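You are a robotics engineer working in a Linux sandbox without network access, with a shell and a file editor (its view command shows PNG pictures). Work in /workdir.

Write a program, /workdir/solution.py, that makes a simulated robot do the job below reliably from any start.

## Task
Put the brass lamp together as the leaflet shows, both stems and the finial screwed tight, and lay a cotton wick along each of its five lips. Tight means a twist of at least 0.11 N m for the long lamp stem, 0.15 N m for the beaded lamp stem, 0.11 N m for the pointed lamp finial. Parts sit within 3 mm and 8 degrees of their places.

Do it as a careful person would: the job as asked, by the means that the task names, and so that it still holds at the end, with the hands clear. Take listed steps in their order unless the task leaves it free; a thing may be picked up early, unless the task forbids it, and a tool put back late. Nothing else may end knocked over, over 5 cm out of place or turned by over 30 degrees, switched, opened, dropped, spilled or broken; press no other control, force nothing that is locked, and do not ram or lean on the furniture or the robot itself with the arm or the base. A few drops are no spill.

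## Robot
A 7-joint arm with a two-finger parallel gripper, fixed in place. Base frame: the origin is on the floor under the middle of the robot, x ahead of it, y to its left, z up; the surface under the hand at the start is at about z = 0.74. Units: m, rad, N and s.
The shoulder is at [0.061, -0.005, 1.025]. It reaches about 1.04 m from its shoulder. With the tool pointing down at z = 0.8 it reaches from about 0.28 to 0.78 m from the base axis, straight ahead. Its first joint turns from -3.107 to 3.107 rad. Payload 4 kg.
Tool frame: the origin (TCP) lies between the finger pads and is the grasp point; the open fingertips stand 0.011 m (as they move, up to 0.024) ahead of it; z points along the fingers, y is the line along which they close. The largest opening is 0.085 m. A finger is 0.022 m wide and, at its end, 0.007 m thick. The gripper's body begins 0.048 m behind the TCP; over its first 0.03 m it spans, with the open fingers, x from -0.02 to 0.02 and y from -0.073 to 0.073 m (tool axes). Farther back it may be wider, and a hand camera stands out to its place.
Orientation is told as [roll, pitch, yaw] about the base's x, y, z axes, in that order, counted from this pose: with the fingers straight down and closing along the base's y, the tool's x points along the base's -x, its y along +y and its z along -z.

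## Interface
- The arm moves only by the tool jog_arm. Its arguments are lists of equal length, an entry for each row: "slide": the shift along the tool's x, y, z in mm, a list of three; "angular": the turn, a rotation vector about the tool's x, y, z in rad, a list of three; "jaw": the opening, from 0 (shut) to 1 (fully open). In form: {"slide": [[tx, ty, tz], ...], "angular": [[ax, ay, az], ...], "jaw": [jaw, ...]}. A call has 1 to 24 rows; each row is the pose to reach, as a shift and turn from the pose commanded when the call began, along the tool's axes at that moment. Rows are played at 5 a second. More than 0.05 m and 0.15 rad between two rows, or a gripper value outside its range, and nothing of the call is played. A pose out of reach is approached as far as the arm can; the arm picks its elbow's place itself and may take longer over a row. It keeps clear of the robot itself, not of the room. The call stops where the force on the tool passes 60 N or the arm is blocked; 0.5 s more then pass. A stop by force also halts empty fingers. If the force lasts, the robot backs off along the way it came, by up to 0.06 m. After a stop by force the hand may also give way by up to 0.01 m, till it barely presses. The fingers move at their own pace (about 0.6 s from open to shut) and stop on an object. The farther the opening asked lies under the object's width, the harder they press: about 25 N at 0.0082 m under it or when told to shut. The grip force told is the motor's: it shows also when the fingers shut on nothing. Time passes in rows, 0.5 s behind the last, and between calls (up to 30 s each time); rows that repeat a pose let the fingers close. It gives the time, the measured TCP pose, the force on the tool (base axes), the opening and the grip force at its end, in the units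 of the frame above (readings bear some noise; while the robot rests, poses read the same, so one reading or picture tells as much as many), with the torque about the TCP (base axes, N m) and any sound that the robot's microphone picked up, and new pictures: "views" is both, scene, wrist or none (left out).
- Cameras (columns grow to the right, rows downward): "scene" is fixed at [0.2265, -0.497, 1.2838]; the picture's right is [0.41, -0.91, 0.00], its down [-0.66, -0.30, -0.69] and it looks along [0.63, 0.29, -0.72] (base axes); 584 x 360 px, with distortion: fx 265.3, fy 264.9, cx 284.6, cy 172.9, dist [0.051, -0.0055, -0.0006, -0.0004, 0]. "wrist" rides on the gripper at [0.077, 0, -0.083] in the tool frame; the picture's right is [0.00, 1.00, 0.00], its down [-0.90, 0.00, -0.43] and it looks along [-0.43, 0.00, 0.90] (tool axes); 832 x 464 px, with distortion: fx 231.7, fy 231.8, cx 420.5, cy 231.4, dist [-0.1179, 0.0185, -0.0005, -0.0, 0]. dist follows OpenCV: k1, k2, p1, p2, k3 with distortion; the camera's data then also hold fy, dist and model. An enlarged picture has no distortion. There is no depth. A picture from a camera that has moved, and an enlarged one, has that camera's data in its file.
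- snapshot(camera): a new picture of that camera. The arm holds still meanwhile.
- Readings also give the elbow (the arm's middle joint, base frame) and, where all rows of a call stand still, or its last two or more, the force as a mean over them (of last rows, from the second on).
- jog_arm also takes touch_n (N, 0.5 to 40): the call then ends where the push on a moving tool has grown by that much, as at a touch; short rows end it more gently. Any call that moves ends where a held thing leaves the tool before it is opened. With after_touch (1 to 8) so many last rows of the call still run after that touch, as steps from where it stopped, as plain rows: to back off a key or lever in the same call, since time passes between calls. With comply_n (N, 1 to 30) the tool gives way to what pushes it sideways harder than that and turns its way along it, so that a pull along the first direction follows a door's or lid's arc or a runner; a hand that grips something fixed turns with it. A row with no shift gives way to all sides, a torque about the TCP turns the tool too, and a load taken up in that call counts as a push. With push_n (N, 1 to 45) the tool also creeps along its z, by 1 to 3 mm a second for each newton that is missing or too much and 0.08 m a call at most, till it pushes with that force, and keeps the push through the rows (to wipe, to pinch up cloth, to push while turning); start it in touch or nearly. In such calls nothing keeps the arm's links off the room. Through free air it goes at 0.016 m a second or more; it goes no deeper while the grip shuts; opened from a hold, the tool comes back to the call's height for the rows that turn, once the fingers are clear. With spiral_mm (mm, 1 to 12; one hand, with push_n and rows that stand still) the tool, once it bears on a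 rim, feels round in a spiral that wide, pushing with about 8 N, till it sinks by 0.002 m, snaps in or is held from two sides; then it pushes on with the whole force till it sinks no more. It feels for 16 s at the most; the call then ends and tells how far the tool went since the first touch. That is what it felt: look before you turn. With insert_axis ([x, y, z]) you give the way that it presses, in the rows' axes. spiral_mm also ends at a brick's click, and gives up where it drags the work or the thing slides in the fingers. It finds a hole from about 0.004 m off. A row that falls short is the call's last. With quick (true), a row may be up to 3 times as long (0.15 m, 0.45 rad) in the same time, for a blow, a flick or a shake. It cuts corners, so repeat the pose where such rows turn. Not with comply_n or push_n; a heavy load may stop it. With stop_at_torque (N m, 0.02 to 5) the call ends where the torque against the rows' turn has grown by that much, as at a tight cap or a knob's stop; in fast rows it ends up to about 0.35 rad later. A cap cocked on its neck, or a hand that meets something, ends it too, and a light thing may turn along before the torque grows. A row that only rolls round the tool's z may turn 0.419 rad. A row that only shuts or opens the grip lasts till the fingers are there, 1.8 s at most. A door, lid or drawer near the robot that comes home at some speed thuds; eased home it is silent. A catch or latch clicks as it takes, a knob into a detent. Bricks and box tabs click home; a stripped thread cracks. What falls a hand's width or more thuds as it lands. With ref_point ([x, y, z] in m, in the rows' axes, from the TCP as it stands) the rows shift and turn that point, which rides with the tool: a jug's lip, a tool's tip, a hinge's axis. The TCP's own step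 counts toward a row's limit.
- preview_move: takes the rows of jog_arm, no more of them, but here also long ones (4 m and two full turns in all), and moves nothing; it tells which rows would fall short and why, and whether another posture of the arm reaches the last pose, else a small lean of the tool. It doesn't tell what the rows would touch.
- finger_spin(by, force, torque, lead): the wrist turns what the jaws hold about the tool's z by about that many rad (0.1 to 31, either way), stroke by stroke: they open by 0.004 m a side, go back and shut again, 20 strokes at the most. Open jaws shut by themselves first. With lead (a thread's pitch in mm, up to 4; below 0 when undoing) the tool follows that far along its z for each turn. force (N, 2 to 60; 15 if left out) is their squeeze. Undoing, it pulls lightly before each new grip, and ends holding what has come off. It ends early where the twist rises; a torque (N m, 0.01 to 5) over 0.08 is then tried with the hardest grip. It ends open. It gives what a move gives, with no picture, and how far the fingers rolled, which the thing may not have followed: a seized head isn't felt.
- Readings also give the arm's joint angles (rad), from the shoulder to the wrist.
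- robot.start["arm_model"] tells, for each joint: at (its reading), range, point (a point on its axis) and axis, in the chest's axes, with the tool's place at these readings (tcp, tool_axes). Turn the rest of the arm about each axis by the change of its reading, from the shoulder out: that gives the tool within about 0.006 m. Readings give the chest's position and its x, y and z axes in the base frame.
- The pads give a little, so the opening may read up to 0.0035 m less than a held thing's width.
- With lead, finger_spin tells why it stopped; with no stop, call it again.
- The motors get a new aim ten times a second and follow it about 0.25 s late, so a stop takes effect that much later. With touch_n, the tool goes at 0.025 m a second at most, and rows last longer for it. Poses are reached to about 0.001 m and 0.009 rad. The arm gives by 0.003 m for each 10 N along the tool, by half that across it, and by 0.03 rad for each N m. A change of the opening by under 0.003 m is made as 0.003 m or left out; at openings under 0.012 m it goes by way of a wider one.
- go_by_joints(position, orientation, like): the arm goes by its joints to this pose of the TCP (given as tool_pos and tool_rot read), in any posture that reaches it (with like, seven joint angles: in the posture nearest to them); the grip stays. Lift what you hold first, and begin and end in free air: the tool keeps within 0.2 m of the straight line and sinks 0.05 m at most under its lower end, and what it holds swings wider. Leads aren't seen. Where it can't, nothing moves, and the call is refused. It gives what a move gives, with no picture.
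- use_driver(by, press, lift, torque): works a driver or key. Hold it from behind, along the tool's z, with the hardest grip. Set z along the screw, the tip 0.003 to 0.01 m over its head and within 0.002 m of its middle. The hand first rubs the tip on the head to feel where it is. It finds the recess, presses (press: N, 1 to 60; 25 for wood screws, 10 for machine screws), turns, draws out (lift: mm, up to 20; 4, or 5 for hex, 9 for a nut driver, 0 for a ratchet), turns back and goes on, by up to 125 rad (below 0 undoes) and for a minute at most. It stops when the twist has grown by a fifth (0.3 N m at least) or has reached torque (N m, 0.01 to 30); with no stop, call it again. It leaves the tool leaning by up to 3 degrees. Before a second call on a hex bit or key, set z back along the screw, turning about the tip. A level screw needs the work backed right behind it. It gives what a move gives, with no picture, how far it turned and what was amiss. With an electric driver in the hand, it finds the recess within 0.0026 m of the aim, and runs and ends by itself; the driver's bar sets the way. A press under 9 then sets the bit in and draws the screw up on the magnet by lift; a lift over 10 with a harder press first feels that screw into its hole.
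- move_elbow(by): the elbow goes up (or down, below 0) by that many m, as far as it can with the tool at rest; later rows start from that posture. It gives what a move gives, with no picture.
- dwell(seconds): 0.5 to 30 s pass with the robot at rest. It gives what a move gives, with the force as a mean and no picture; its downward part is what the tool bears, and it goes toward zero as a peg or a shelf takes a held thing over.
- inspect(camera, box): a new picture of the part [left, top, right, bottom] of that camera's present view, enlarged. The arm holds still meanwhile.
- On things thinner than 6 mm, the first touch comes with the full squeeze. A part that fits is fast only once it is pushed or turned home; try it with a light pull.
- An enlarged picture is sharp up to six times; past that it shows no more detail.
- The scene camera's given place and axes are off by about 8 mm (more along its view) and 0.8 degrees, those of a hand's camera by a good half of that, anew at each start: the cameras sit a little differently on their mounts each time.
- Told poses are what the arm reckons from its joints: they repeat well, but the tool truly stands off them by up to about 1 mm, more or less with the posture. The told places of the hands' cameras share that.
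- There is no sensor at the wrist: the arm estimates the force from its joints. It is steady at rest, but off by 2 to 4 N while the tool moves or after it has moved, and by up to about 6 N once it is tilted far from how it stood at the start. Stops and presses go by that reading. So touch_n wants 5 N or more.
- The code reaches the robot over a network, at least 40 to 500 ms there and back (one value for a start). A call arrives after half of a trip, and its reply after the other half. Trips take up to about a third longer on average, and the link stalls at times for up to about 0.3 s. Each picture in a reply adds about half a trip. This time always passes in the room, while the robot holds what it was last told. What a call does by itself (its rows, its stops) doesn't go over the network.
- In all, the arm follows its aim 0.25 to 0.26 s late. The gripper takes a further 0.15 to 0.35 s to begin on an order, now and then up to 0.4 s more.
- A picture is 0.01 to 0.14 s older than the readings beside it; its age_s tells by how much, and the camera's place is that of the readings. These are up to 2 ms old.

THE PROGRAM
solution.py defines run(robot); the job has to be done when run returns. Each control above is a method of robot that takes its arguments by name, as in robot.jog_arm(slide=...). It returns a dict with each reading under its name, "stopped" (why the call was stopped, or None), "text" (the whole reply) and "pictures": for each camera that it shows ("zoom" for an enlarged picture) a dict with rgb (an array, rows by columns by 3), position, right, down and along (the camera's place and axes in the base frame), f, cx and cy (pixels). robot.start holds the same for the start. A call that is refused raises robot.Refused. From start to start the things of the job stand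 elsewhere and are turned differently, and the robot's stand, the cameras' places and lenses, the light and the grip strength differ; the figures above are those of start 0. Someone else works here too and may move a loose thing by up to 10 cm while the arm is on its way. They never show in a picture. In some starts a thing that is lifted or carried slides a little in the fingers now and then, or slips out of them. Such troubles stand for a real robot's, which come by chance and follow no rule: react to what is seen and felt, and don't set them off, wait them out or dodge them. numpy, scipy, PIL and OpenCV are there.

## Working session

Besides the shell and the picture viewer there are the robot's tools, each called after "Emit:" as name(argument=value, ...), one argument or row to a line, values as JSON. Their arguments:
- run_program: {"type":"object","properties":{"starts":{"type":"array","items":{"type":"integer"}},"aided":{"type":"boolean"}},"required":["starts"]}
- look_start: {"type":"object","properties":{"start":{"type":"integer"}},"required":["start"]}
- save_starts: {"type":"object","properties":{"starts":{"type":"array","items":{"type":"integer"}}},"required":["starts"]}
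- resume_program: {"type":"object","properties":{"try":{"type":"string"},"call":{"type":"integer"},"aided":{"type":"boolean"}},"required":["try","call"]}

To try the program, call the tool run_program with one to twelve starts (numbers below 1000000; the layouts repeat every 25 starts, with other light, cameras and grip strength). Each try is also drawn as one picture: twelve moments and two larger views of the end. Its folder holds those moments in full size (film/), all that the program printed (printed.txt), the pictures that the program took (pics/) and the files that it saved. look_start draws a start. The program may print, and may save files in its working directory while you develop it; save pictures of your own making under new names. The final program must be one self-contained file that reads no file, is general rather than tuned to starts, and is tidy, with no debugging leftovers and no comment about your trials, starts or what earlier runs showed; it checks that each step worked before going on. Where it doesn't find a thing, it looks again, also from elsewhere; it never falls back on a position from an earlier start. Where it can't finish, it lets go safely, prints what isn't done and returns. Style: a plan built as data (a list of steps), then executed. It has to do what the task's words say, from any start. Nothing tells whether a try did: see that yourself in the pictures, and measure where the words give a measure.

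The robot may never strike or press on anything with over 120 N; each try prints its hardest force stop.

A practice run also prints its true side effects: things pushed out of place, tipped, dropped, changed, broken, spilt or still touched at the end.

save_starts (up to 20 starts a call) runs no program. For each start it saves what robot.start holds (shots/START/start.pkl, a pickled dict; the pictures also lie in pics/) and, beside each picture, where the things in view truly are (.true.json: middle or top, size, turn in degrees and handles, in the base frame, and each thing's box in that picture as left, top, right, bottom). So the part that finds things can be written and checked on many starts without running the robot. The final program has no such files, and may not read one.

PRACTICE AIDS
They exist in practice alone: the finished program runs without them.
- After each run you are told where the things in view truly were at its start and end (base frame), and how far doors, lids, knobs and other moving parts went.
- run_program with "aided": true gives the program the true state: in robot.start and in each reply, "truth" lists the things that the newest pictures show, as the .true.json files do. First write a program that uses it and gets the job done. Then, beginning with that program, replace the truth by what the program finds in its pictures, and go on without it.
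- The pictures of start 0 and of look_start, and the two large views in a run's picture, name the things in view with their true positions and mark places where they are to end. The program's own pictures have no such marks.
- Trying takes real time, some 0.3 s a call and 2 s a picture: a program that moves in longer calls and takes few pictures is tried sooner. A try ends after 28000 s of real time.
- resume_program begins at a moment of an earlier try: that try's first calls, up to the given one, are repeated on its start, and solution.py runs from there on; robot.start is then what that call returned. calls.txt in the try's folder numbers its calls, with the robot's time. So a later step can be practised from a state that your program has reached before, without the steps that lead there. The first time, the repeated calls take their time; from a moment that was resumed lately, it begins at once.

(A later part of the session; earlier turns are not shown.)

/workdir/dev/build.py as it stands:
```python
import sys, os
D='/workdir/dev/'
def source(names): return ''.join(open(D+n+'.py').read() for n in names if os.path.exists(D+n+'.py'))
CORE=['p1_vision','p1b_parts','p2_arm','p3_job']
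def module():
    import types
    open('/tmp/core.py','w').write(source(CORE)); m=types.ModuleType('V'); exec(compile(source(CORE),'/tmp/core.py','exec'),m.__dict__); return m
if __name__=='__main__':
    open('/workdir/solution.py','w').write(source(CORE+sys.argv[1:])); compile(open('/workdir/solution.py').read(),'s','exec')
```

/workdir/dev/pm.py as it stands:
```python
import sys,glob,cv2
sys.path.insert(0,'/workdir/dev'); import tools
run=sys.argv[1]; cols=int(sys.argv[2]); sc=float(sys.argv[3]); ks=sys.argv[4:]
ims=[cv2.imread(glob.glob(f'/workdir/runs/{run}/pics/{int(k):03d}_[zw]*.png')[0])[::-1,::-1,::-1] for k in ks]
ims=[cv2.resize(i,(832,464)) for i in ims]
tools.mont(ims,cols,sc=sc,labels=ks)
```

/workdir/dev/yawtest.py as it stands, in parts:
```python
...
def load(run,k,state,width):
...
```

```bash
cd /workdir; python3 dev/build.py; for r in 057_start63 057_start78 057_start56; do echo "== $r"; grep -E "mount|TROUBLE|END|MOVED" runs/$r/dbg.txt | cut -c1-260; grep -E "(sight_lamp LAMP7|on_stud [A-Z_]+) q0\.[0-9]+" runs/$r/dbg.txt | awk '{print $2,$3,$4}' | sort | awk '{k=$1" "$2; a[k]=a[k]" "substr($3,2)} END{for(k in a) print k":"a[k]}' | sort | cut -c1-200; grep -E "\] wick [0-9]" runs/$r/dbg.txt | tail -5; done; grep -n -B14 -A6 "dish does not go" runs/057_start63/dbg.txt | head -60 | cut -c1-200
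```

```text
== 057_start63
[32] mount [2.09 1.14 6.5 ] [ 0.09 -0.24 -0.65] [583.89 156.47 738.44]
[75] TROUBLE measure the ring has moved
[75] TROUBLE slide the ring on the ring has moved
[165] TROUBLE slide the dish on the dish does not go onto the stud
[178] TROUBLE slide the dish on the dish does not go onto the stud
[445] END ['slide the ring on: the ring has moved', 'slide the dish on: the dish does not go onto the stud', 'slide the dish on: the dish does not go onto the stud']
on_stud BEADED_STEM: 0.60 0.64
on_stud BOWL: 0.77
on_stud DISH: 0.71
on_stud FINIAL: 0.72 0.76
on_stud LONG_STEM: 0.58 0.59
on_stud RING: 0.81
sight_lamp LAMP7: 0.57 0.57 0.59 0.59 0.60 0.61 0.61 0.62 0.62 0.62 0.62 0.62 0.63 0.63 0.63 0.63 0.63 0.65 0.65 0.67 0.68
[430] wick 0 [ 0.73  0.59 -0.38] [57.29 -0.25  1.08] true [-0.33  2.74  1.34]
[433] wick 1 [ 0.02 -0.36 -0.05] [57.29  0.69  0.85] true [0.32 1.95 1.23]
[436] wick 2 [-1.27 -1.04  0.04] [57.29  0.01  0.9 ] true [ 0.27 -0.3   1.23]
[441] wick 3 [-0.57 -0.84  0.  ] [57.29  0.77  0.41] true [ 0.39 -1.82  1.21]
[444] wick 4 [-0.32 -0.75 -0.12] [57.28  1.5   0.53] true [-1.33 -0.05  1.51]
== 057_start78
[32] mount [ 2.6 -1.1 -7.7] [-0.1   0.09 -0.2 ] [600.76 -12.73 739.14]
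[401] END []
on_stud BEADED_STEM: 0.63 0.65
on_stud BOWL: 0.73
on_stud DISH: 0.69
on_stud FINIAL: 0.75 0.78
on_stud LONG_STEM: 0.70 0.72
on_stud RING: 0.88
sight_lamp LAMP7: 0.59 0.61 0.61 0.63 0.63 0.63 0.65 0.66 0.66 0.66 0.66 0.67 0.67 0.68 0.68 0.68 0.70 0.71 0.72 0.72 0.75
[386] wick 0 [ 0.43 -1.28 -0.25] [57.28  1.01  0.92] true [ 0.42 -0.63  0.5 ]
[389] wick 1 [ 0.71  0.76 -0.31] [57.27 -1.7   0.77] true [1.82 1.2  0.26]
[392] wick 2 [ 0.16  2.12 -0.23] [57.29 -1.06  0.75] true [0.95 2.21 0.4 ]
[397] wick 3 [ 0.21  1.63 -0.23] [57.29 -0.02  0.87] true [0.28 1.3  0.52]
[400] wick 4 [ 1.06  0.35 -0.36] [57.29 -0.69  1.01] true [1.23 0.71 0.36]
== 057_start56
[31] mount [ 1.48  6.17 -4.28] [-0.24  0.22  0.44] [ 588.6  -109.98  739.24]
[416] END []
on_stud BEADED_STEM: 0.66 0.70
on_stud BOWL: 0.81
on_stud DISH: 0.76
on_stud FINIAL: 0.79 0.85
on_stud LONG_STEM: 0.77 0.80
on_stud RING: 0.88
sight_lamp LAMP7: 0.58 0.59 0.60 0.62 0.62 0.64 0.64 0.65 0.65 0.67 0.67 0.69 0.69 0.70 0.70 0.70 0.71 0.71 0.72 0.73 0.73 0.74 0.76 0.78 0.79
[401] wick 0 [ 1.07  0.55 -0.24] [57.3  -0.24  0.23] true [1.77 1.01 0.16]
[404] wick 1 [ 0.62  0.43 -0.26] [57.29  0.09  0.99] true [2.18 0.32 0.09]
[407] wick 2 [ 0.83  0.34 -0.24] [57.27  1.65  0.78] true [ 2.19 -0.86  0.09]
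[412] wick 3 [ 1.69  0.54 -0.32] [57.2  -3.3   0.64] true [2.   0.08 0.12]
[415] wick 4 [ 1.01  0.   -0.25] [57.3   0.22  0.28] true [0.76 1.23 0.33]
103-[145] measure DISH q0.77 n347 x2 [509.08 -29.46 747.19] tilt 0.9 dish [-0.   -1.58 -0.81] 0
104-[153]    jaws 0.0 -> 24.3 [508.6 -29.6 777.1]
105-[154]    INHAND round drip dish [ 0.87 -0.79 21.02] tilt 0 by [0. 0. 0.] z 807 dt 0.0
106-[155] check_hold DISH q0.73 n142 x14 [509.96 -30.44 776.63] tilt 1.9 dish [-0.07 -1.74 -0.37] 0
107-[155]    hold [ 0.72  0.74 30.37] axis [  0.44   1.35 -57.28] w 0.0232
108-[157] check_hold DISH q0.83 n134 x5 [515.12 129.87 997.74] tilt 1.1 dish [ 0.03 -1.98 -1.26] 2
109-[157]    hold [ 0.86  1.24 30.21] axis [  0.25   0.22 -57.3 ] w 0.0232
110-[158] sight_lamp LAMP4 q0.56 n305 x1 [584.13 157.12 738.6 ] tilt 0.1 foot [ 1.14  0.08 -1.4 ] 0
111-[160] check_hold DISH q0.90 n134 x1 [584.77 156.24 981.96] tilt 0.2 dish [ 0.8  -2.74 -1.04] 1
112-[160]    hold [ 0.84  1.31 30.15] axis [  0.41   0.02 -57.3 ] w 0.0232
113-[163] jog_arm STOP stopped in row 7: the force on the tool changed by as much as was aske {'t': 451.8, 'tool_pos': [0.5831, 0.1567, 1.0017], 'wrist_force': [-2.0, 0.6, -0.1], 'width': 0.0232} 
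114-[164] jog_arm STOP stopped in row 7: the force on the tool changed by as much as was aske {'t': 453.7, 'tool_pos': [0.5827, 0.1563, 1.0011], 'wrist_force': [-1.3, 0.9, 0.5], 'width': 0.0232} 
115-[165] check_hold DISH q0.90 n134 x1 [584.14 155.43 970.98] tilt 0.2 dish [ 1.16 -2.56 -1.02] 1
116-[165]    hold [ 0.78  1.37 30.12] axis [  0.7   -0.12 -57.3 ] w 0.0232
117:[165] TROUBLE slide the dish on the dish does not go onto the stud
118-[166]    jaws 0.0 -> 23.2 [ 582.7  156.3 1001.1]
119-[167] check_hold DISH q0.90 n134 x1 [584.13 155.44 971.  ] tilt 0.2 dish [ 1.16 -2.56 -1.  ] 1
120-[167]    hold [ 0.78  1.36 30.11] axis [  0.69  -0.06 -57.3 ] w 0.0232
121-[168] ===== 5 slide the dish on t 457.9 cpu 22 q [ 0.25  0.58 -0.07  1.02  0.04  1.54  0.03]
122-[170] check_hold DISH q0.89 n133 x1 [514.22 131.51 997.1 ] tilt 0.4 dish [ 0.28 -2.47 -0.9 ] 1
123-[170]    hold [ 0.69  1.35 30.2 ] axis [  0.86  -0.09 -57.29] w 0.0232
124-[171] sight_lamp LAMP4 q0.60 n305 x1 [584.27 157.19 738.57] tilt 0.2 foot [ 1.29  0.12 -1.43] 0
125-[173] check_hold DISH q0.89 n134 x1 [584.82 156.67 981.79] tilt 0.4 dish [ 0.76 -2.31 -1.21] 1
126-[173]    hold [ 0.82  1.33 30.13] axis [  0.64  -0.01 -57.3 ] w 0.0232
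127-[176] jog_arm STOP stopped in row 7: the force on the tool changed by as much as was aske {'t': 468.2, 'tool_pos': [0.5825, 0.1565, 1.0013], 'wrist_force': [-0.9, -0.7, 1.3], 'width': 0.0232} 
128-[177] jog_arm STOP stopped in row 7: the force on the tool changed by as much as was aske {'t': 470.1, 'tool_pos': [0.5832, 0.1569, 1.0018], 'wrist_force': [-1.0, 0.7, -0.5], 'width': 0.0232} 
129-[178] check_hold DISH q0.88 n134 x1 [584.7  155.99 971.71] tilt 0.2 dish [ 0.73 -1.99 -1.29] 1
130-[178]    hold [ 0.76  1.31 30.1 ] axis [  0.84   0.04 -57.29] w 0.0232
131:[178] TROUBLE slide the dish on the dish does not go onto the stud
132-[179]    jaws 0.0 -> 23.2 [ 583.2  156.9 1001.7]
133-[181] jog_arm STOP stopped in row 21: the force on the tool changed by as much as was ask {'t': 480.7, 'tool_pos': [0.5074, -0.0274, 0.7776], 'wrist_force': [1.6, 1.9, 1.3], 'width': 0.0232} 
134-[182]    jaws 35.2 -> 35.6 [507.4 -27.4 777.6]
135-[183] ===== 5 slide the dish on t 484.2 cpu 23 q [-0.06  0.64  0.02  1.85 -0.04  0.62  0.12]
136-[186] sight DISH q0.76 n188 x5 [508.21 -26.53 745.23] tilt 1.2 dish [-0.88 -0.7  -2.77] 0
137-[188] sight DISH q0.75 n160 x10 [508.52 -26.87 746.92] tilt 0.9 dish [-0.62 -0.85 -1.08] 0
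--
292-[430] in_lip WICK q0.81 n73 x1 [600.48 161.5  946.08] tilt 79.2 wick [ 1.83 -1.75 -1.51] 64
293-[430] wick 0 [ 0.73  0.59 -0.38] [57.29 -0.25  1.08] true [-0.33  2.74  1.34]
294-[432] sight_lamp LAMP7 q0.62 n668 x21 [584.14 156.79 738.38] tilt 0.1 foot [ 1.2  -0.24 -1.62] 0
295-[433] in_lip WICK q0.75 n73 x2 [586.24 172.71 946.37] tilt 79.4 wick [ 2.31 -0.22 -1.31] 64
296-[433] wick 1 [ 0.02 -0.36 -0.05] [57.29  0.69  0.85] true [0.32 1.95 1.23]
297-[435] sight_lamp LAMP7 q0.59 n658 x21 [584.51 156.42 738.45] tilt 0.2 foot [ 1.51 -0.48 -1.55] 0
298-[436] in_lip WICK q0.77 n73 x1 [571.   163.79 946.23] tilt 79.4 wick [ 1.49  0.21 -1.43] 64
299-[436] wick 2 [-1.27 -1.04  0.04] [57.29  0.01  0.9 ] true [ 0.27 -0.3   1.23]
300-[440] sight_lamp LAMP7 q0.63 n654 x22 [586.55 156.15 738.57] tilt 0.6 foot [ 3.33 -0.72 -1.43] 0
301-[441] in_lip WICK q0.81 n73 x1 [573.68 146.   946.5 ] tilt 79.9 wick [ 1.22 -0.05 -1.35] 64
302-[441] wick 3 [-0.57 -0.84  0.  ] [57.29  0.77  0.41] true [ 0.39 -1.82  1.21]
303-[443] sight_lamp LAMP7 q0.57 n681 x22 [586.03 157.52 738.47] tilt 0.6 foot [ 2.77  0.44 -1.53] 0
304-[444] in_lip WICK q0.81 n73 x1 [591.14 142.71 946.38] tilt 79.7 wick [ 0.1  -1.45 -1.43] 64
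305-[444] wick 4 [-0.32 -0.75 -0.12] [57.28  1.5   0.53] true [-1.33 -0.05  1.51]
306:[445] END ['slide the ring on: the ring has moved', 'slide the dish on: the dish does not go onto the stud', 'slide the dish on: the dish does not go onto the stud']
```

```bash
cd /workdir; ls -d runs/04[4-9]_* runs/05*_* | wc -l; grep -l "does not go onto" runs/04[4-9]_*/printed.txt runs/05*_*/printed.txt runs/04[4-9]_*/dbg.txt runs/05*_*/dbg.txt 2>/dev/null; echo; cat runs/050_*/printed.txt runs/051_*/printed.txt runs/053_*/printed.txt runs/055_*/printed.txt 2>/dev/null | sed -E 's/stopped in row [0-9]+: //; s/; the commanded.*//; s/^[^:]*: //' | sort | uniq -c | sort -rn | head -30; diff solution.py dev/final_v8.py; awk 'length>120' solution.py; grep -nE "open\(|pickle|truth|imwrite" solution.py
```

```text
69
runs/051_start16/printed.txt
runs/057_start63/printed.txt
runs/057_start63/dbg.txt

     18 the held thing left the tool
     10 a pose is out of reach
      6 not found: wick 5
      5 the lamp is not where it was
      4 the fingers cannot get at the wick
      3 the long stem has slid in the fingers
      2 the wick is not seen in the lip
      2 the finial has slid in the fingers
      2 lay a wick along lip 5; see that every wick lies in its place
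      1 the ring has slid in the fingers
      1 the ring has moved
      1 the finial is not seen on its seat
      1 the finial does not go onto the stud
      1 the dish has slid in the fingers
      1 the beaded stem is not where it was
      1 the beaded stem is not seen in the fingers
383c383
< FAIR, DOUBTFUL, SURE = 0.5, 0.56, 0.75
---
> FAIR, SURE = 0.5, 0.75
1170c1170
<         top = min(lamp.height, PARTS['finial'].seat) * UP
---
>         spread, top = [3 * MM, 3 * MM, 0.3 * MM, 0.002, 0.002, 0.1 * lips_show], lamp.height * UP
1172,1173c1172,1173
<         def fitted(start, lean=0.002):
<             spread = [3 * MM, 3 * MM, 0.3 * MM, lean, lean, 0.1 * lips_show]
---
>         def fitted(swing):
>             start = pose @ upright([0, 0, 0], swing)
1176c1176
<         found = fitted(pose)
---
>         found = fitted(0)
1178,1179c1178
<             swings = sorted(np.arange(-0.57, 0.6, 0.06), key=abs)
<             turned = best_of((fitted(pose @ upright([0, 0, 0], swing)) for swing in swings), 0.68)
---
>             turned = best_of(map(fitted, sorted(np.arange(-0.57, 0.6, 0.06), key=abs)), 0.68)
1181,1182d1179
<         if found.quality < DOUBTFUL:
<             found = best_of([found, fitted(found.pose, lean=0.01)])
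1228,1235c1225,1227
<         starts = [upright(seat + rise * UP, expected.yaw + swing) for swing in swings for rise in (0, 3.5 * MM, 7 * MM)]
< 
<         def fits(play, lean):
<             return (fit([view], part.shape, start, [play, play, 5 * MM, lean, lean, 0.1]) for start in starts)
< 
<         found = best_of(fits(0.4 * MM, 0.01))
<         if found.quality < DOUBTFUL:
<             found = best_of(itertools.chain([found], fits(1.2 * MM, 0.03)))
---
>         found = best_of(fit([view], part.shape, upright(seat + rise * UP, expected.yaw + swing),
>                             [0.4 * MM, 0.4 * MM, 5 * MM, 0.01, 0.01, 0.1])
>                         for swing in swings for rise in (0, 3.5 * MM, 7 * MM))
```

```bash
cd /workdir; cp solution.py dev/final_v9.py
```

```text
(no output)
```

Emit:
run_program(
  starts=[66,67,68,69,70,71,72,73,88,89],
)

```text
start 66: the program ran to its end; ended at 1114 s after 410 calls; force stops 0; side effects: none; picture: runs/058_start66/film.png
truly, at the start (base frame, m): lamp foot middle [0.634, 0.049, 0.765], turned -100.0 degrees; lamp ring middle [0.609, 0.335, 0.752], turned 85.0 degrees; round drip dish middle [0.527, -0.148, 0.757], turned 34.0 degrees; star oil bowl middle [0.723, -0.125, 0.761], turned -94.0 degrees; cotton wick middle [0.563, -0.253, 0.76], turned -90.0 degrees; cotton wick middle [0.609, -0.253, 0.76], turned -90.0 degrees; cotton wick middle [0.655, -0.253, 0.76], turned -90.0 degrees; long lamp stem middle [0.719, 0.215, 0.79], turned 85.0 degrees; beaded lamp stem middle [0.728, 0.325, 0.798], turned 85.0 degrees; pointed lamp finial middle [0.599, 0.225, 0.777], turned 85.0 degrees; wick board middle [0.655, -0.175, 0.749], turned -90.0 degrees
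truly, at the end (base frame, m): lamp foot middle [0.634, 0.049, 0.765], turned -100.0 degrees; lamp ring middle [0.634, 0.048, 0.858], turned 56.0 degrees; round drip dish middle [0.634, 0.048, 0.931], turned 59.0 degrees; star oil bowl middle [0.639, 0.048, 0.953], turned -90.0 degrees; cotton wick middle [0.674, 0.05, 0.952], turned 0.0 degrees; cotton wick middle [0.646, 0.011, 0.952], turned -73.0 degrees; cotton wick middle [0.601, 0.071, 0.952], turned 144.0 degrees; cotton wick middle [0.601, 0.026, 0.952], turned 35.0 degrees; long lamp stem middle [0.634, 0.049, 0.828], turned 135.0 degrees; beaded lamp stem middle [0.634, 0.049, 0.92], turned 49.0 degrees; pointed lamp finial middle [0.634, 0.049, 0.999], turned -145.0 degrees

start 67: the program ran to its end; ended at 1115 s after 453 calls; force stops 0; side effects: none; picture: runs/058_start67/film.png
truly, at the start (base frame, m): lamp foot middle [0.544, -0.037, 0.765], turned 91.0 degrees; lamp ring middle [0.518, 0.221, 0.752], turned 96.0 degrees; round drip dish middle [0.53, -0.225, 0.757], turned 90.0 degrees; star oil bowl middle [0.665, -0.244, 0.761], turned 78.0 degrees; cotton wick middle [0.513, -0.353, 0.76], turned -90.0 degrees; cotton wick middle [0.559, -0.353, 0.76], turned -90.0 degrees; cotton wick middle [0.605, -0.353, 0.76], turned -90.0 degrees; cotton wick middle [0.651, -0.353, 0.76], turned -90.0 degrees; cotton wick middle [0.697, -0.353, 0.76], turned -90.0 degrees; long lamp stem middle [0.648, 0.124, 0.79], turned 96.0 degrees; beaded lamp stem middle [0.637, 0.233, 0.798], turned 96.0 degrees; pointed lamp finial middle [0.529, 0.112, 0.777], turned 96.0 degrees; lamp stem tray middle [0.583, 0.173, 0.746], turned -84.0 degrees; blue napkin middle [0.592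, 0.419, 0.754], its own corners [[0.614, 0.45, 0.741], [0.668, 0.398, 0.742], [0.64, 0.367, 0.749], [0.5, 0.501, 0.741]], 33% lying open
truly, at the end (base frame, m): lamp foot middle [0.545, -0.037, 0.765], turned 91.0 degrees; lamp ring middle [0.545, -0.037, 0.858], turned 42.0 degrees; round drip dish middle [0.544, -0.038, 0.931], turned 117.0 degrees; star oil bowl middle [0.54, -0.04, 0.953], turned 119.0 degrees; cotton wick middle [0.554, -0.076, 0.952], turned -79.0 degrees; cotton wick middle [0.561, -0.002, 0.952], turned 65.0 degrees; cotton wick middle [0.51, -0.056, 0.952], turned -151.0 degrees; cotton wick middle [0.584, -0.042, 0.952], turned 173.0 degrees; cotton wick middle [0.515, -0.011, 0.952], turned 136.0 degrees; long lamp stem middle [0.545, -0.037, 0.828], turned 86.0 degrees; beaded lamp stem middle [0.545, -0.037, 0.92], turned -47.0 degrees; pointed lamp finial middle [0.545, -0.037, 0.999], turned -133.0 degrees
screw the beaded stem on: stopped in row 6: the held thing left the tool; the commanded pose is now the measured one

start 68: the program ran to its end; ended at 1128 s after 418 calls; force stops 0; side effects: none; picture: runs/058_start68/film.png
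truly, at the start (base frame, m): lamp foot middle [0.653, 0.102, 0.765], turned 22.0 degrees; lamp ring middle [0.575, 0.384, 0.752], turned 84.0 degrees; round drip dish middle [0.53, -0.075, 0.757], turned 90.0 degrees; star oil bowl middle [0.665, -0.075, 0.761], turned -90.0 degrees; cotton wick middle [0.513, -0.203, 0.76], turned -90.0 degrees; cotton wick middle [0.559, -0.203, 0.76], turned -90.0 degrees; cotton wick middle [0.605, -0.203, 0.76], turned -90.0 degrees; cotton wick middle [0.651, -0.203, 0.76], turned -90.0 degrees; cotton wick middle [0.697, -0.203, 0.76], turned -90.0 degrees; long lamp stem middle [0.683, 0.262, 0.79], turned 84.0 degrees; beaded lamp stem middle [0.695, 0.372, 0.798], turned 84.0 degrees; pointed lamp finial middle [0.564, 0.275, 0.777], turned 84.0 degrees; lamp stem tray middle [0.629, 0.323, 0.746], turned -96.0 degrees; blue napkin middle [0.592, 0.569, 0.754], its own corners [[0.614, 0.6, 0.741], [0.667, 0.548, 0.742], [0.64, 0.517, 0.749], [0.5, 0.651, 0.741]], 33% lying open
truly, at the end (base frame, m): lamp foot middle [0.653, 0.102, 0.765], turned 21.0 degrees; lamp ring middle [0.653, 0.103, 0.858], turned 54.0 degrees; round drip dish middle [0.653, 0.103, 0.931], turned 108.0 degrees; star oil bowl middle [0.653, 0.108, 0.953], turned -8.0 degrees; cotton wick middle [0.692, 0.111, 0.952], turned 10.0 degrees; cotton wick middle [0.626, 0.073, 0.952], turned -133.0 degrees; cotton wick middle [0.618, 0.12, 0.952], turned 154.0 degrees; cotton wick middle [0.67, 0.068, 0.952], turned -63.0 degrees; long lamp stem middle [0.653, 0.102, 0.828], turned 165.0 degrees; beaded lamp stem middle [0.653, 0.102, 0.92], turned 15.0 degrees; pointed lamp finial middle [0.653, 0.102, 0.999], turned -150.0 degrees

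start 69: the program ran to its end; ended at 1099 s after 436 calls; force stops 0; side effects: none; picture: runs/058_start69/film.png
truly, at the start (base frame, m): lamp foot middle [0.639, 0.056, 0.765], turned 175.0 degrees; lamp ring middle [0.539, 0.327, 0.752], turned 94.0 degrees; round drip dish middle [0.481, -0.167, 0.757], turned 13.0 degrees; star oil bowl middle [0.656, -0.129, 0.761], turned -84.0 degrees; cotton wick middle [0.518, -0.272, 0.76], turned -84.0 degrees; cotton wick middle [0.564, -0.267, 0.76], turned -84.0 degrees; long lamp stem middle [0.666, 0.224, 0.79], turned 94.0 degrees; beaded lamp stem middle [0.659, 0.334, 0.798], turned 94.0 degrees; pointed lamp finial middle [0.546, 0.217, 0.777], turned 94.0 degrees; wick board middle [0.602, -0.185, 0.749], turned -84.0 degrees
truly, at the end (base frame, m): lamp foot middle [0.639, 0.056, 0.765], turned 175.0 degrees; lamp ring middle [0.638, 0.056, 0.858], turned 55.0 degrees; round drip dish middle [0.639, 0.056, 0.931], turned 42.0 degrees; star oil bowl middle [0.639, 0.061, 0.953], turned -12.0 degrees; cotton wick middle [0.646, 0.095, 0.952], turned 78.0 degrees; cotton wick middle [0.656, 0.02, 0.952], turned 114.0 degrees; cotton wick middle [0.609, 0.031, 0.952], turned 42.0 degrees; cotton wick middle [0.604, 0.076, 0.952], turned 150.0 degrees; cotton wick middle [0.677, 0.059, 0.952], turned 6.0 degrees; long lamp stem middle [0.639, 0.056, 0.828], turned 164.0 degrees; beaded lamp stem middle [0.639, 0.056, 0.92], turned 38.0 degrees; pointed lamp finial middle [0.639, 0.056, 0.999], turned -135.0 degrees
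lay a wick along lip 3: stopped in row 6: the held thing left the tool; the commanded pose is now the measured one
lay a wick along lip 4: stopped in row 5: the held thing left the tool; the commanded pose is now the measured one

start 70: the program ran to its end; ended at 1974 s after 943 calls; force stops 0; side effects: none; picture: runs/058_start70/film.png
truly, at the start (base frame, m): lamp foot middle [0.575, -0.001, 0.765], turned -82.0 degrees; lamp ring middle [0.532, 0.282, 0.752], turned 91.0 degrees; round drip dish middle [0.53, -0.175, 0.757], turned 90.0 degrees; star oil bowl middle [0.69, -0.189, 0.761], turned 12.0 degrees; cotton wick middle [0.513, -0.303, 0.76], turned -90.0 degrees; cotton wick middle [0.559, -0.303, 0.76], turned -90.0 degrees; cotton wick middle [0.605, -0.303, 0.76], turned -90.0 degrees; cotton wick middle [0.651, -0.303, 0.76], turned -90.0 degrees; cotton wick middle [0.697, -0.303, 0.76], turned -90.0 degrees; long lamp stem middle [0.653, 0.173, 0.79], turned 91.0 degrees; beaded lamp stem middle [0.652, 0.283, 0.798], turned 91.0 degrees; pointed lamp finial middle [0.533, 0.172, 0.777], turned 91.0 degrees; wick board middle [0.605, -0.225, 0.749], turned -90.0 degrees; lamp leaflet middle [0.875, 0.0, 0.873], turned -91.0 degrees; lamp stem tray middle [0.593, 0.227, 0.746], turned -89.0 degrees
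truly, at the end (base frame, m): lamp foot middle [0.578, -0.005, 0.765], turned -84.0 degrees; lamp ring middle [0.579, -0.005, 0.858], turned 36.0 degrees; round drip dish middle [0.578, -0.004, 0.931], turned 107.0 degrees; star oil bowl middle [0.575, -0.002, 0.953], turned 50.0 degrees; cotton wick middle [0.619, -0.007, 0.952], turned 177.0 degrees; cotton wick middle [0.575, 0.013, 0.95], turned 45.0 degrees; cotton wick middle [0.59, -0.026, 0.95], turned -100.0 degrees; cotton wick middle [0.549, -0.024, 0.951], turned 30.0 degrees; cotton wick middle [0.551, 0.007, 0.952], turned 107.0 degrees; long lamp stem middle [0.578, -0.005, 0.828], turned 78.0 degrees; beaded lamp stem middle [0.578, -0.005, 0.92], turned 39.0 degrees; pointed lamp finial middle [0.578, -0.005, 0.999], turned -141.0 degrees; lamp stem tray middle [0.593, 0.227, 0.746], turned -89.0 degrees; lamp leaflet middle [0.875, 0.0, 0.873], turned -91.0 degrees; wick board middle [0.605, -0.225, 0.749], turned -90.0 degrees
lay a wick along lip 3: stopped in row 18: the held thing left the tool; the commanded pose is now the measured one
lay a wick along lip 4: stopped in row 5: the held thing left the tool; the commanded pose is now the measured one
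lay a wick along lip 5: the wick is not seen in the lip
lay a wick along lip 5: stopped in row 7: the arm was blocked (hand on something outside); the commanded pose is now the measured one
lay a wick along lip 5: the lamp is not where it was
lay a wick along lip 5: something is in the way to the wick
lay a wick along lip 5: something is in the way to the wick
lay a wick along lip 5: the fingers cannot get at the wick
see that every wick lies in its place: the fingers cannot get at the wick
see that every wick lies in its place: not found: wick 2
see that every wick lies in its place: not found: wick 2
see that every wick lies in its place: the fingers cannot get at the wick
see that every wick lies in its place: not found: wick 2
see that every wick lies in its place: not found: wick 2
see that every wick lies in its place: the fingers cannot get at the wick
see that every wick lies in its place: not found: wick 2
see that every wick lies in its place: something is in the way to the wick
see that every wick lies in its place: something is in the way to the wick
Not done: see that every wick lies in its place

start 71: the program ran to its end; ended at 1103 s after 412 calls; force stops 0; side effects: none; picture: runs/058_start71/film.png
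truly, at the start (base frame, m): lamp foot middle [0.598, 0.012, 0.765], turned 83.0 degrees; lamp ring middle [0.592, 0.287, 0.752], turned 85.0 degrees; round drip dish middle [0.531, -0.198, 0.757], turned -38.0 degrees; star oil bowl middle [0.689, -0.2, 0.761], turned -3.0 degrees; cotton wick middle [0.563, -0.303, 0.76], turned -90.0 degrees; cotton wick middle [0.609, -0.303, 0.76], turned -90.0 degrees; cotton wick middle [0.701, -0.303, 0.76], turned -90.0 degrees; long lamp stem middle [0.702, 0.167, 0.79], turned 85.0 degrees; beaded lamp stem middle [0.712, 0.276, 0.798], turned 85.0 degrees; pointed lamp finial middle [0.582, 0.178, 0.777], turned 85.0 degrees; wick board middle [0.655, -0.225, 0.749], turned -90.0 degrees; lamp stem tray middle [0.647, 0.227, 0.746], turned -95.0 degrees
truly, at the end (base frame, m): lamp foot middle [0.598, 0.012, 0.765], turned 83.0 degrees; lamp ring middle [0.598, 0.012, 0.858], turned 46.0 degrees; round drip dish middle [0.598, 0.012, 0.931], turned -19.0 degrees; star oil bowl middle [0.595, 0.014, 0.953], turned 57.0 degrees; cotton wick middle [0.608, 0.05, 0.952], turned 74.0 degrees; cotton wick middle [0.568, -0.013, 0.952], turned -140.0 degrees; cotton wick middle [0.565, 0.033, 0.952], turned 146.0 degrees; cotton wick middle [0.638, 0.016, 0.952], turned 2.0 degrees; cotton wick middle [0.613, -0.025, 0.952], turned 110.0 degrees; long lamp stem middle [0.598, 0.012, 0.828], turned 147.0 degrees; beaded lamp stem middle [0.598, 0.012, 0.92], turned -3.0 degrees; pointed lamp finial middle [0.598, 0.012, 0.999], turned -142.0 degrees

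start 72: the program ran to its end; ended at 1203 s after 457 calls; force stops 0; side effects: none; picture: runs/058_start72/film.png
truly, at the start (base frame, m): lamp foot middle [0.687, 0.044, 0.765], turned 103.0 degrees; lamp ring middle [0.577, 0.344, 0.752], turned 91.0 degrees; round drip dish middle [0.591, -0.152, 0.757], turned 101.0 degrees; star oil bowl middle [0.715, -0.125, 0.761], turned -90.0 degrees; cotton wick middle [0.563, -0.253, 0.76], turned -90.0 degrees; cotton wick middle [0.609, -0.253, 0.76], turned -90.0 degrees; cotton wick middle [0.655, -0.253, 0.76], turned -90.0 degrees; long lamp stem middle [0.698, 0.235, 0.79], turned 91.0 degrees; beaded lamp stem middle [0.697, 0.345, 0.798], turned 91.0 degrees; pointed lamp finial middle [0.578, 0.234, 0.777], turned 91.0 degrees
truly, at the end (base frame, m): lamp foot middle [0.687, 0.043, 0.765], turned 102.0 degrees; lamp ring middle [0.687, 0.043, 0.858], turned 52.0 degrees; round drip dish middle [0.686, 0.043, 0.931], turned 111.0 degrees; star oil bowl middle [0.689, 0.039, 0.953], turned -159.0 degrees; cotton wick middle [0.702, 0.006, 0.952], turned -69.0 degrees; cotton wick middle [0.655, 0.02, 0.952], turned 38.0 degrees; cotton wick middle [0.727, 0.046, 0.952], turned -178.0 degrees; long lamp stem middle [0.687, 0.043, 0.828], turned 81.0 degrees; beaded lamp stem middle [0.687, 0.043, 0.92], turned 55.0 degrees; pointed lamp finial middle [0.687, 0.043, 0.999], turned -134.0 degrees
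slide the bowl on: stopped in row 5: the held thing left the tool; the commanded pose is now the measured one
lay a wick along lip 4: stopped in row 5: the held thing left the tool; the commanded pose is now the measured one

start 73: the program ran to its end; ended at 1134 s after 389 calls; force stops 0; side effects: none; picture: runs/058_start73/film.png
truly, at the start (base frame, m): lamp foot middle [0.63, -0.05, 0.765], turned 16.0 degrees; lamp ring middle [0.569, 0.251, 0.752], turned 91.0 degrees; round drip dish middle [0.557, -0.273, 0.757], turned -93.0 degrees; star oil bowl middle [0.68, -0.263, 0.761], turned -12.0 degrees; cotton wick middle [0.511, -0.375, 0.76], turned -91.0 degrees; long lamp stem middle [0.691, 0.143, 0.79], turned 91.0 degrees; beaded lamp stem middle [0.689, 0.253, 0.798], turned 91.0 degrees; pointed lamp finial middle [0.571, 0.141, 0.777], turned 91.0 degrees
truly, at the end (base frame, m): lamp foot middle [0.63, -0.05, 0.765], turned 16.0 degrees; lamp ring middle [0.63, -0.05, 0.858], turned 42.0 degrees; round drip dish middle [0.629, -0.05, 0.931], turned -69.0 degrees; star oil bowl middle [0.626, -0.047, 0.953], turned 49.0 degrees; cotton wick middle [0.671, -0.053, 0.952], turned -5.0 degrees; cotton wick middle [0.638, -0.089, 0.952], turned -77.0 degrees; cotton wick middle [0.646, -0.014, 0.952], turned 67.0 degrees; cotton wick middle [0.595, -0.07, 0.952], turned 32.0 degrees; cotton wick middle [0.6, -0.025, 0.952], turned -41.0 degrees; long lamp stem middle [0.63, -0.05, 0.828], turned 141.0 degrees; beaded lamp stem middle [0.63, -0.05, 0.92], turned 24.0 degrees; pointed lamp finial middle [0.63, -0.05, 0.999], turned -140.0 degrees

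start 88: the program ran to its end; ended at 1097 s after 431 calls; force stops 0; side effects: none; picture: runs/058_start88/film.png
truly, at the start (base frame, m): lamp foot middle [0.582, 0.157, 0.765], turned -81.0 degrees; lamp ring middle [0.553, 0.443, 0.752], turned 82.0 degrees; round drip dish middle [0.509, -0.028, 0.757], turned -57.0 degrees; star oil bowl middle [0.698, -0.04, 0.761], turned -95.0 degrees; cotton wick middle [0.513, -0.153, 0.76], turned -90.0 degrees; cotton wick middle [0.559, -0.153, 0.76], turned -90.0 degrees; cotton wick middle [0.605, -0.153, 0.76], turned -90.0 degrees; cotton wick middle [0.651, -0.153, 0.76], turned -90.0 degrees; cotton wick middle [0.697, -0.153, 0.76], turned -90.0 degrees; long lamp stem middle [0.656, 0.317, 0.79], turned 82.0 degrees; beaded lamp stem middle [0.672, 0.426, 0.798], turned 82.0 degrees; pointed lamp finial middle [0.537, 0.334, 0.777], turned 82.0 degrees; wick board middle [0.605, -0.075, 0.749], turned -90.0 degrees
truly, at the end (base frame, m): lamp foot middle [0.582, 0.157, 0.765], turned -84.0 degrees; lamp ring middle [0.583, 0.157, 0.858], turned 62.0 degrees; round drip dish middle [0.583, 0.157, 0.931], turned -39.0 degrees; star oil bowl middle [0.583, 0.162, 0.953], turned -2.0 degrees; cotton wick middle [0.605, 0.124, 0.952], turned -57.0 degrees; cotton wick middle [0.583, 0.197, 0.952], turned -93.0 degrees; cotton wick middle [0.621, 0.169, 0.952], turned 16.0 degrees; cotton wick middle [0.557, 0.127, 0.952], turned 51.0 degrees; cotton wick middle [0.545, 0.171, 0.952], turned 160.0 degrees; long lamp stem middle [0.582, 0.157, 0.828], turned 65.0 degrees; beaded lamp stem middle [0.582, 0.157, 0.92], turned 49.0 degrees; pointed lamp finial middle [0.582, 0.157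, 0.999], turned -152.0 degrees
lay a wick along lip 3: stopped in row 14: the held thing left the tool; the commanded pose is now the measured one

start 89: the program ran to its end; ended at 1078 s after 397 calls; force stops 0; side effects: none; picture: runs/058_start89/film.png
truly, at the start (base frame, m): lamp foot middle [0.687, -0.099, 0.765], turned -166.0 degrees; lamp ring middle [0.577, 0.186, 0.752], turned 92.0 degrees; round drip dish middle [0.541, -0.313, 0.757], turned 71.0 degrees; star oil bowl middle [0.734, -0.271, 0.761], turned -167.0 degrees; cotton wick middle [0.563, -0.403, 0.76], turned -90.0 degrees; cotton wick middle [0.609, -0.403, 0.76], turned -90.0 degrees; long lamp stem middle [0.701, 0.081, 0.79], turned 92.0 degrees; beaded lamp stem middle [0.697, 0.191, 0.798], turned 92.0 degrees; pointed lamp finial middle [0.581, 0.077, 0.777], turned 92.0 degrees; lamp stem tray middle [0.639, 0.134, 0.746], turned -88.0 degrees; wick board middle [0.655, -0.325, 0.749], turned -90.0 degrees
truly, at the end (base frame, m): lamp foot middle [0.687, -0.099, 0.765], turned -167.0 degrees; lamp ring middle [0.688, -0.099, 0.858], turned 31.0 degrees; round drip dish middle [0.688, -0.099, 0.931], turned 100.0 degrees; star oil bowl middle [0.693, -0.099, 0.953], turned -100.0 degrees; cotton wick middle [0.727, -0.104, 0.952], turned -10.0 degrees; cotton wick middle [0.691, -0.138, 0.952], turned 99.0 degrees; cotton wick middle [0.654, -0.116, 0.952], turned 24.0 degrees; long lamp stem middle [0.687, -0.099, 0.828], turned 64.0 degrees; beaded lamp stem middle [0.687, -0.099, 0.92], turned 45.0 degrees; pointed lamp finial middle [0.687, -0.099, 0.999], turned -144.0 degrees
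```

```bash
cd /workdir; cmp solution.py dev/final_v9.py && echo same; grep -vE "jog_arm$|inspect$|finger_spin$" runs/058_start70/calls.txt | cut -c1-170 | head -60; ls runs/058_start70/pics | grep png | sed 's/.png//' | awk -F_ '$1>=330 && $1<=640' | tr '\n' ' '
```

```text
same
3 8.2 s snapshot
240 807.0 s snapshot
379 1086.3 s snapshot
443 1203.9 s snapshot
471 1263.4 s snapshot
478 1272.9 s snapshot
503 1312.1 s snapshot
539 1377.5 s snapshot
546 1385.7 s snapshot
561 1413.8 s snapshot
567 1420.2 s snapshot
573 1426.8 s snapshot
578 1435.3 s snapshot
584 1443.0 s snapshot
590 1452.0 s snapshot
593 1457.2 s snapshot
602 1465.4 s snapshot
617 1493.3 s snapshot
622 1499.0 s snapshot
627 1505.5 s snapshot
632 1514.1 s snapshot
638 1521.7 s snapshot
644 1530.0 s snapshot
648 1535.7 s snapshot
657 1544.2 s snapshot
671 1572.4 s snapshot
677 1579.1 s snapshot
682 1585.2 s snapshot
688 1594.5 s snapshot
703 1615.9 s snapshot
708 1622.2 s snapshot
715 1631.6 s snapshot
723 1640.2 s snapshot
730 1649.5 s snapshot
734 1655.0 s snapshot
741 1661.9 s snapshot
749 1670.7 s snapshot
763 1695.1 s snapshot
770 1702.5 s snapshot
776 1711.6 s snapshot
781 1718.7 s snapshot
788 1728.2 s snapshot
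792 1733.8 s snapshot
799 1741.1 s snapshot
806 1749.5 s snapshot
819 1778.8 s snapshot
825 1785.6 s snapshot
832 1795.6 s snapshot
845 1818.7 s snapshot
852 1828.4 s snapshot
858 1835.8 s snapshot
864 1843.8 s snapshot
869 1850.1 s snapshot
879 1859.4 s snapshot
886 1868.0 s snapshot
892 1875.0 s snapshot
905 1902.5 s snapshot
910 1911.0 s snapshot
916 1918.8 s snapshot
923 1927.8 s snapshot
339_zoom 341_zoom 342_zoom 351_zoom 352_zoom 354_zoom 356_zoom 367_zoom 368_zoom 371_zoom 373_zoom 384_zoom 386_zoom 387_zoom 397_zoom 398_zoom 401_zoom 402_zoom 404_zoom 406_zoom 419_zoom 420_zoom 423_wrist 424_zoom 425_zoom 426_zoom 427_zoom 428_zoom 430_zoom 432_zoom 442_zoom 444_zoom 445_zoom 455_zoom 456_zoom 459_zoom 461_zoom 470_zoom 472_zoom 473_zoom 481_zoom 482_zoom 486_zoom 487_zoom 489_wrist 490_zoom 491_zoom 492_zoom 495_zoom 497_zoom 514_zoom 517_wrist 518_zoom 520_zoom 522_zoom 523_zoom 525_wrist 526_zoom 527_zoom 528_zoom 529_zoom 530_zoom 531_zoom 532_zoom 533_zoom 536_zoom 538_zoom 541_zoom 543_zoom 547_zoom 548_zoom 550_wrist 551_zoom 552_zoom 553_zoom 556_zoom 558_zoom 567_zoom 569_zoom 570_zoom 578_zoom 579_zoom 581_zoom 582_zoom 584_zoom 585_zoom 587_wrist 588_zoom 589_zoom 590_zoom 591_zoom 592_zoom 594_wrist 595_zoom 596_zoom 597_zoom 598_zoom 599_zoom 600_zoom 603_zoom 604_zoom 607_zoom 608_zoom 610_wrist 611_zoom 612_zoom 613_zoom 614_zoom 616_wrist 617_zoom 618_zoom 619_zoom 620_zoom 622_wrist 623_zoom 624_zoom 627_wrist 628_zoom 629_zoom 630_zoom 631_zoom 633_wrist 634_zoom 635_zoom 636_zoom 639_wrist 640_zoom 
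```

View /workdir/runs/058_start70/film.png

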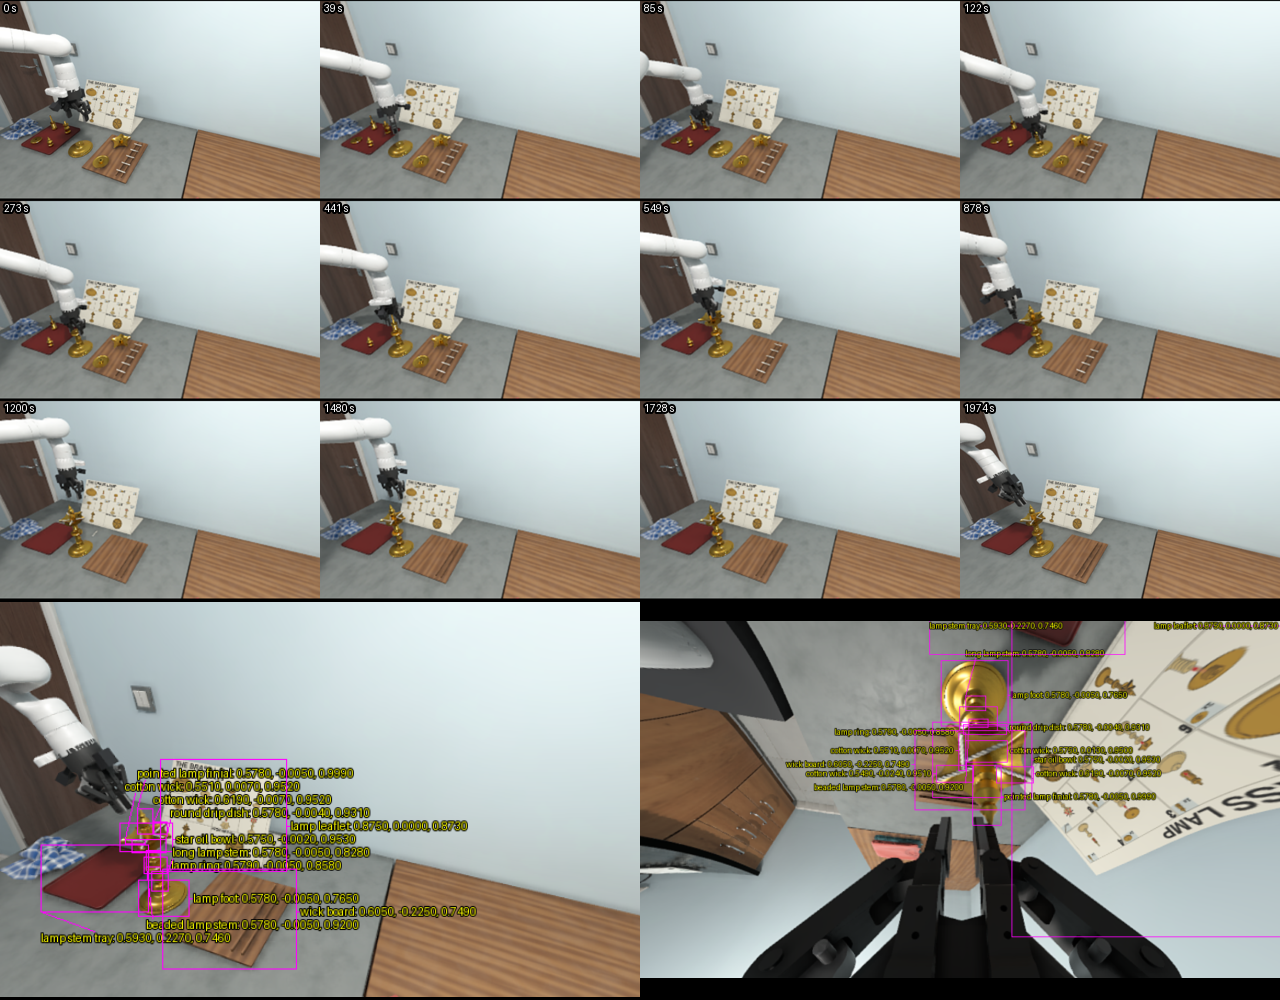

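```bash
cd /workdir; python3 dev/pm.py 058_start70 4 0.52 456 459 461 470 472 473 481 482 486 487 489 490 491 492 495 497 514 517 518 520 522 523 525 526; sed -n 428,475p runs/058_start70/calls.txt | tr '\n' ';'; python3 - <<'E'
import json,glob
for k in (470,472,473,481,482,486,487,489,492,495,497,514,517):
    f=[x for x in glob.glob(f'/workdir/runs/058_start70/pics/{k:03d}_[zw]*.json') if 'true' not in x][0]; j=json.load(open(f)); print(k,j['position'],j['along'],j['right'])
E
```

```text
428 1182.3 s inspect;429 1184.0 s jog_arm;430 1185.6 s jog_arm;431 1187.6 s jog_arm;432 1189.6 s jog_arm;433 1191.6 s jog_arm;434 1193.2 s jog_arm;435 1195.3 s jog_arm;436 1195.6 s inspect;437 1196.3 s inspect;438 1198.5 s jog_arm;439 1200.2 s jog_arm;440 1200.6 s inspect;441 1201.2 s inspect;442 1203.6 s jog_arm;443 1203.9 s snapshot;444 1204.3 s inspect;445 1204.8 s inspect;446 1205.4 s inspect;447 1211.1 s jog_arm;448 1215.3 s jog_arm;449 1215.6 s inspect;450 1218.3 s jog_arm;451 1218.6 s inspect;452 1220.9 s jog_arm;453 1222.7 s jog_arm;454 1224.3 s jog_arm;455 1226.7 s jog_arm;456 1228.3 s jog_arm;457 1230.4 s jog_arm;458 1232.6 s jog_arm;459 1234.7 s jog_arm;460 1236.3 s jog_arm;461 1238.0 s jog_arm;462 1239.6 s jog_arm;463 1242.0 s jog_arm;464 1243.6 s jog_arm;465 1245.8 s jog_arm;466 1250.8 s jog_arm;467 1253.6 s jog_arm;468 1253.8 s inspect;469 1260.9 s jog_arm;470 1263.1 s jog_arm;471 1263.4 s snapshot;472 1263.8 s inspect;473 1264.4 s inspect;474 1268.8 s jog_arm;475 1269.2 s inspect;470 [0.6872, -0.0554, 1.1494] [-0.4264, 0.0094, -0.9045] [-0.0298, -0.9996, 0.0037]
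472 [0.6895, -0.0082, 1.0713] [-0.4279, 0.0199, -0.9037] [-0.0379, -0.9993, -0.004]
473 [0.6895, -0.0082, 1.0712] [-0.428, 0.0199, -0.9036] [-0.038, -0.9993, -0.004]
481 [0.6905, -0.0082, 1.1492] [-0.428, 0.0188, -0.9036] [-0.0373, -0.9993, -0.0031]
482 [0.6905, -0.0082, 1.1493] [-0.4278, 0.0188, -0.9036] [-0.0372, -0.9993, -0.0031]
486 [0.6901, -0.0083, 1.1499] [-0.4278, 0.0188, -0.9037] [-0.0374, -0.9993, -0.0031]
487 [0.6901, -0.0082, 1.1498] [-0.4279, 0.0188, -0.9036] [-0.0374, -0.9993, -0.0031]
489 [0.6571, -0.0013, 1.1708] [-0.4336, -0.0025, -0.9011] [0.0072, -1.0, -0.0006]
492 [0.657, -0.0013, 1.1709] [-0.4335, -0.0025, -0.9012] [0.0072, -1.0, -0.0007]
495 [0.6464, 0.0499, 0.9237] [0.2582, 0.0287, -0.9657] [-0.1222, 0.9925, -0.0032]
497 [0.6489, 0.0048, 0.8865] [0.2862, 0.0158, -0.9581] [-0.0443, 0.999, 0.0032]
514 [0.6906, -0.0076, 1.1383] [-0.4405, 0.0164, -0.8976] [-0.0367, -0.9994, -0.0003]
517 [0.6562, -0.001, 1.1666] [-0.4364, -0.001, -0.8998] [0.0051, -1.0, -0.0014]
```

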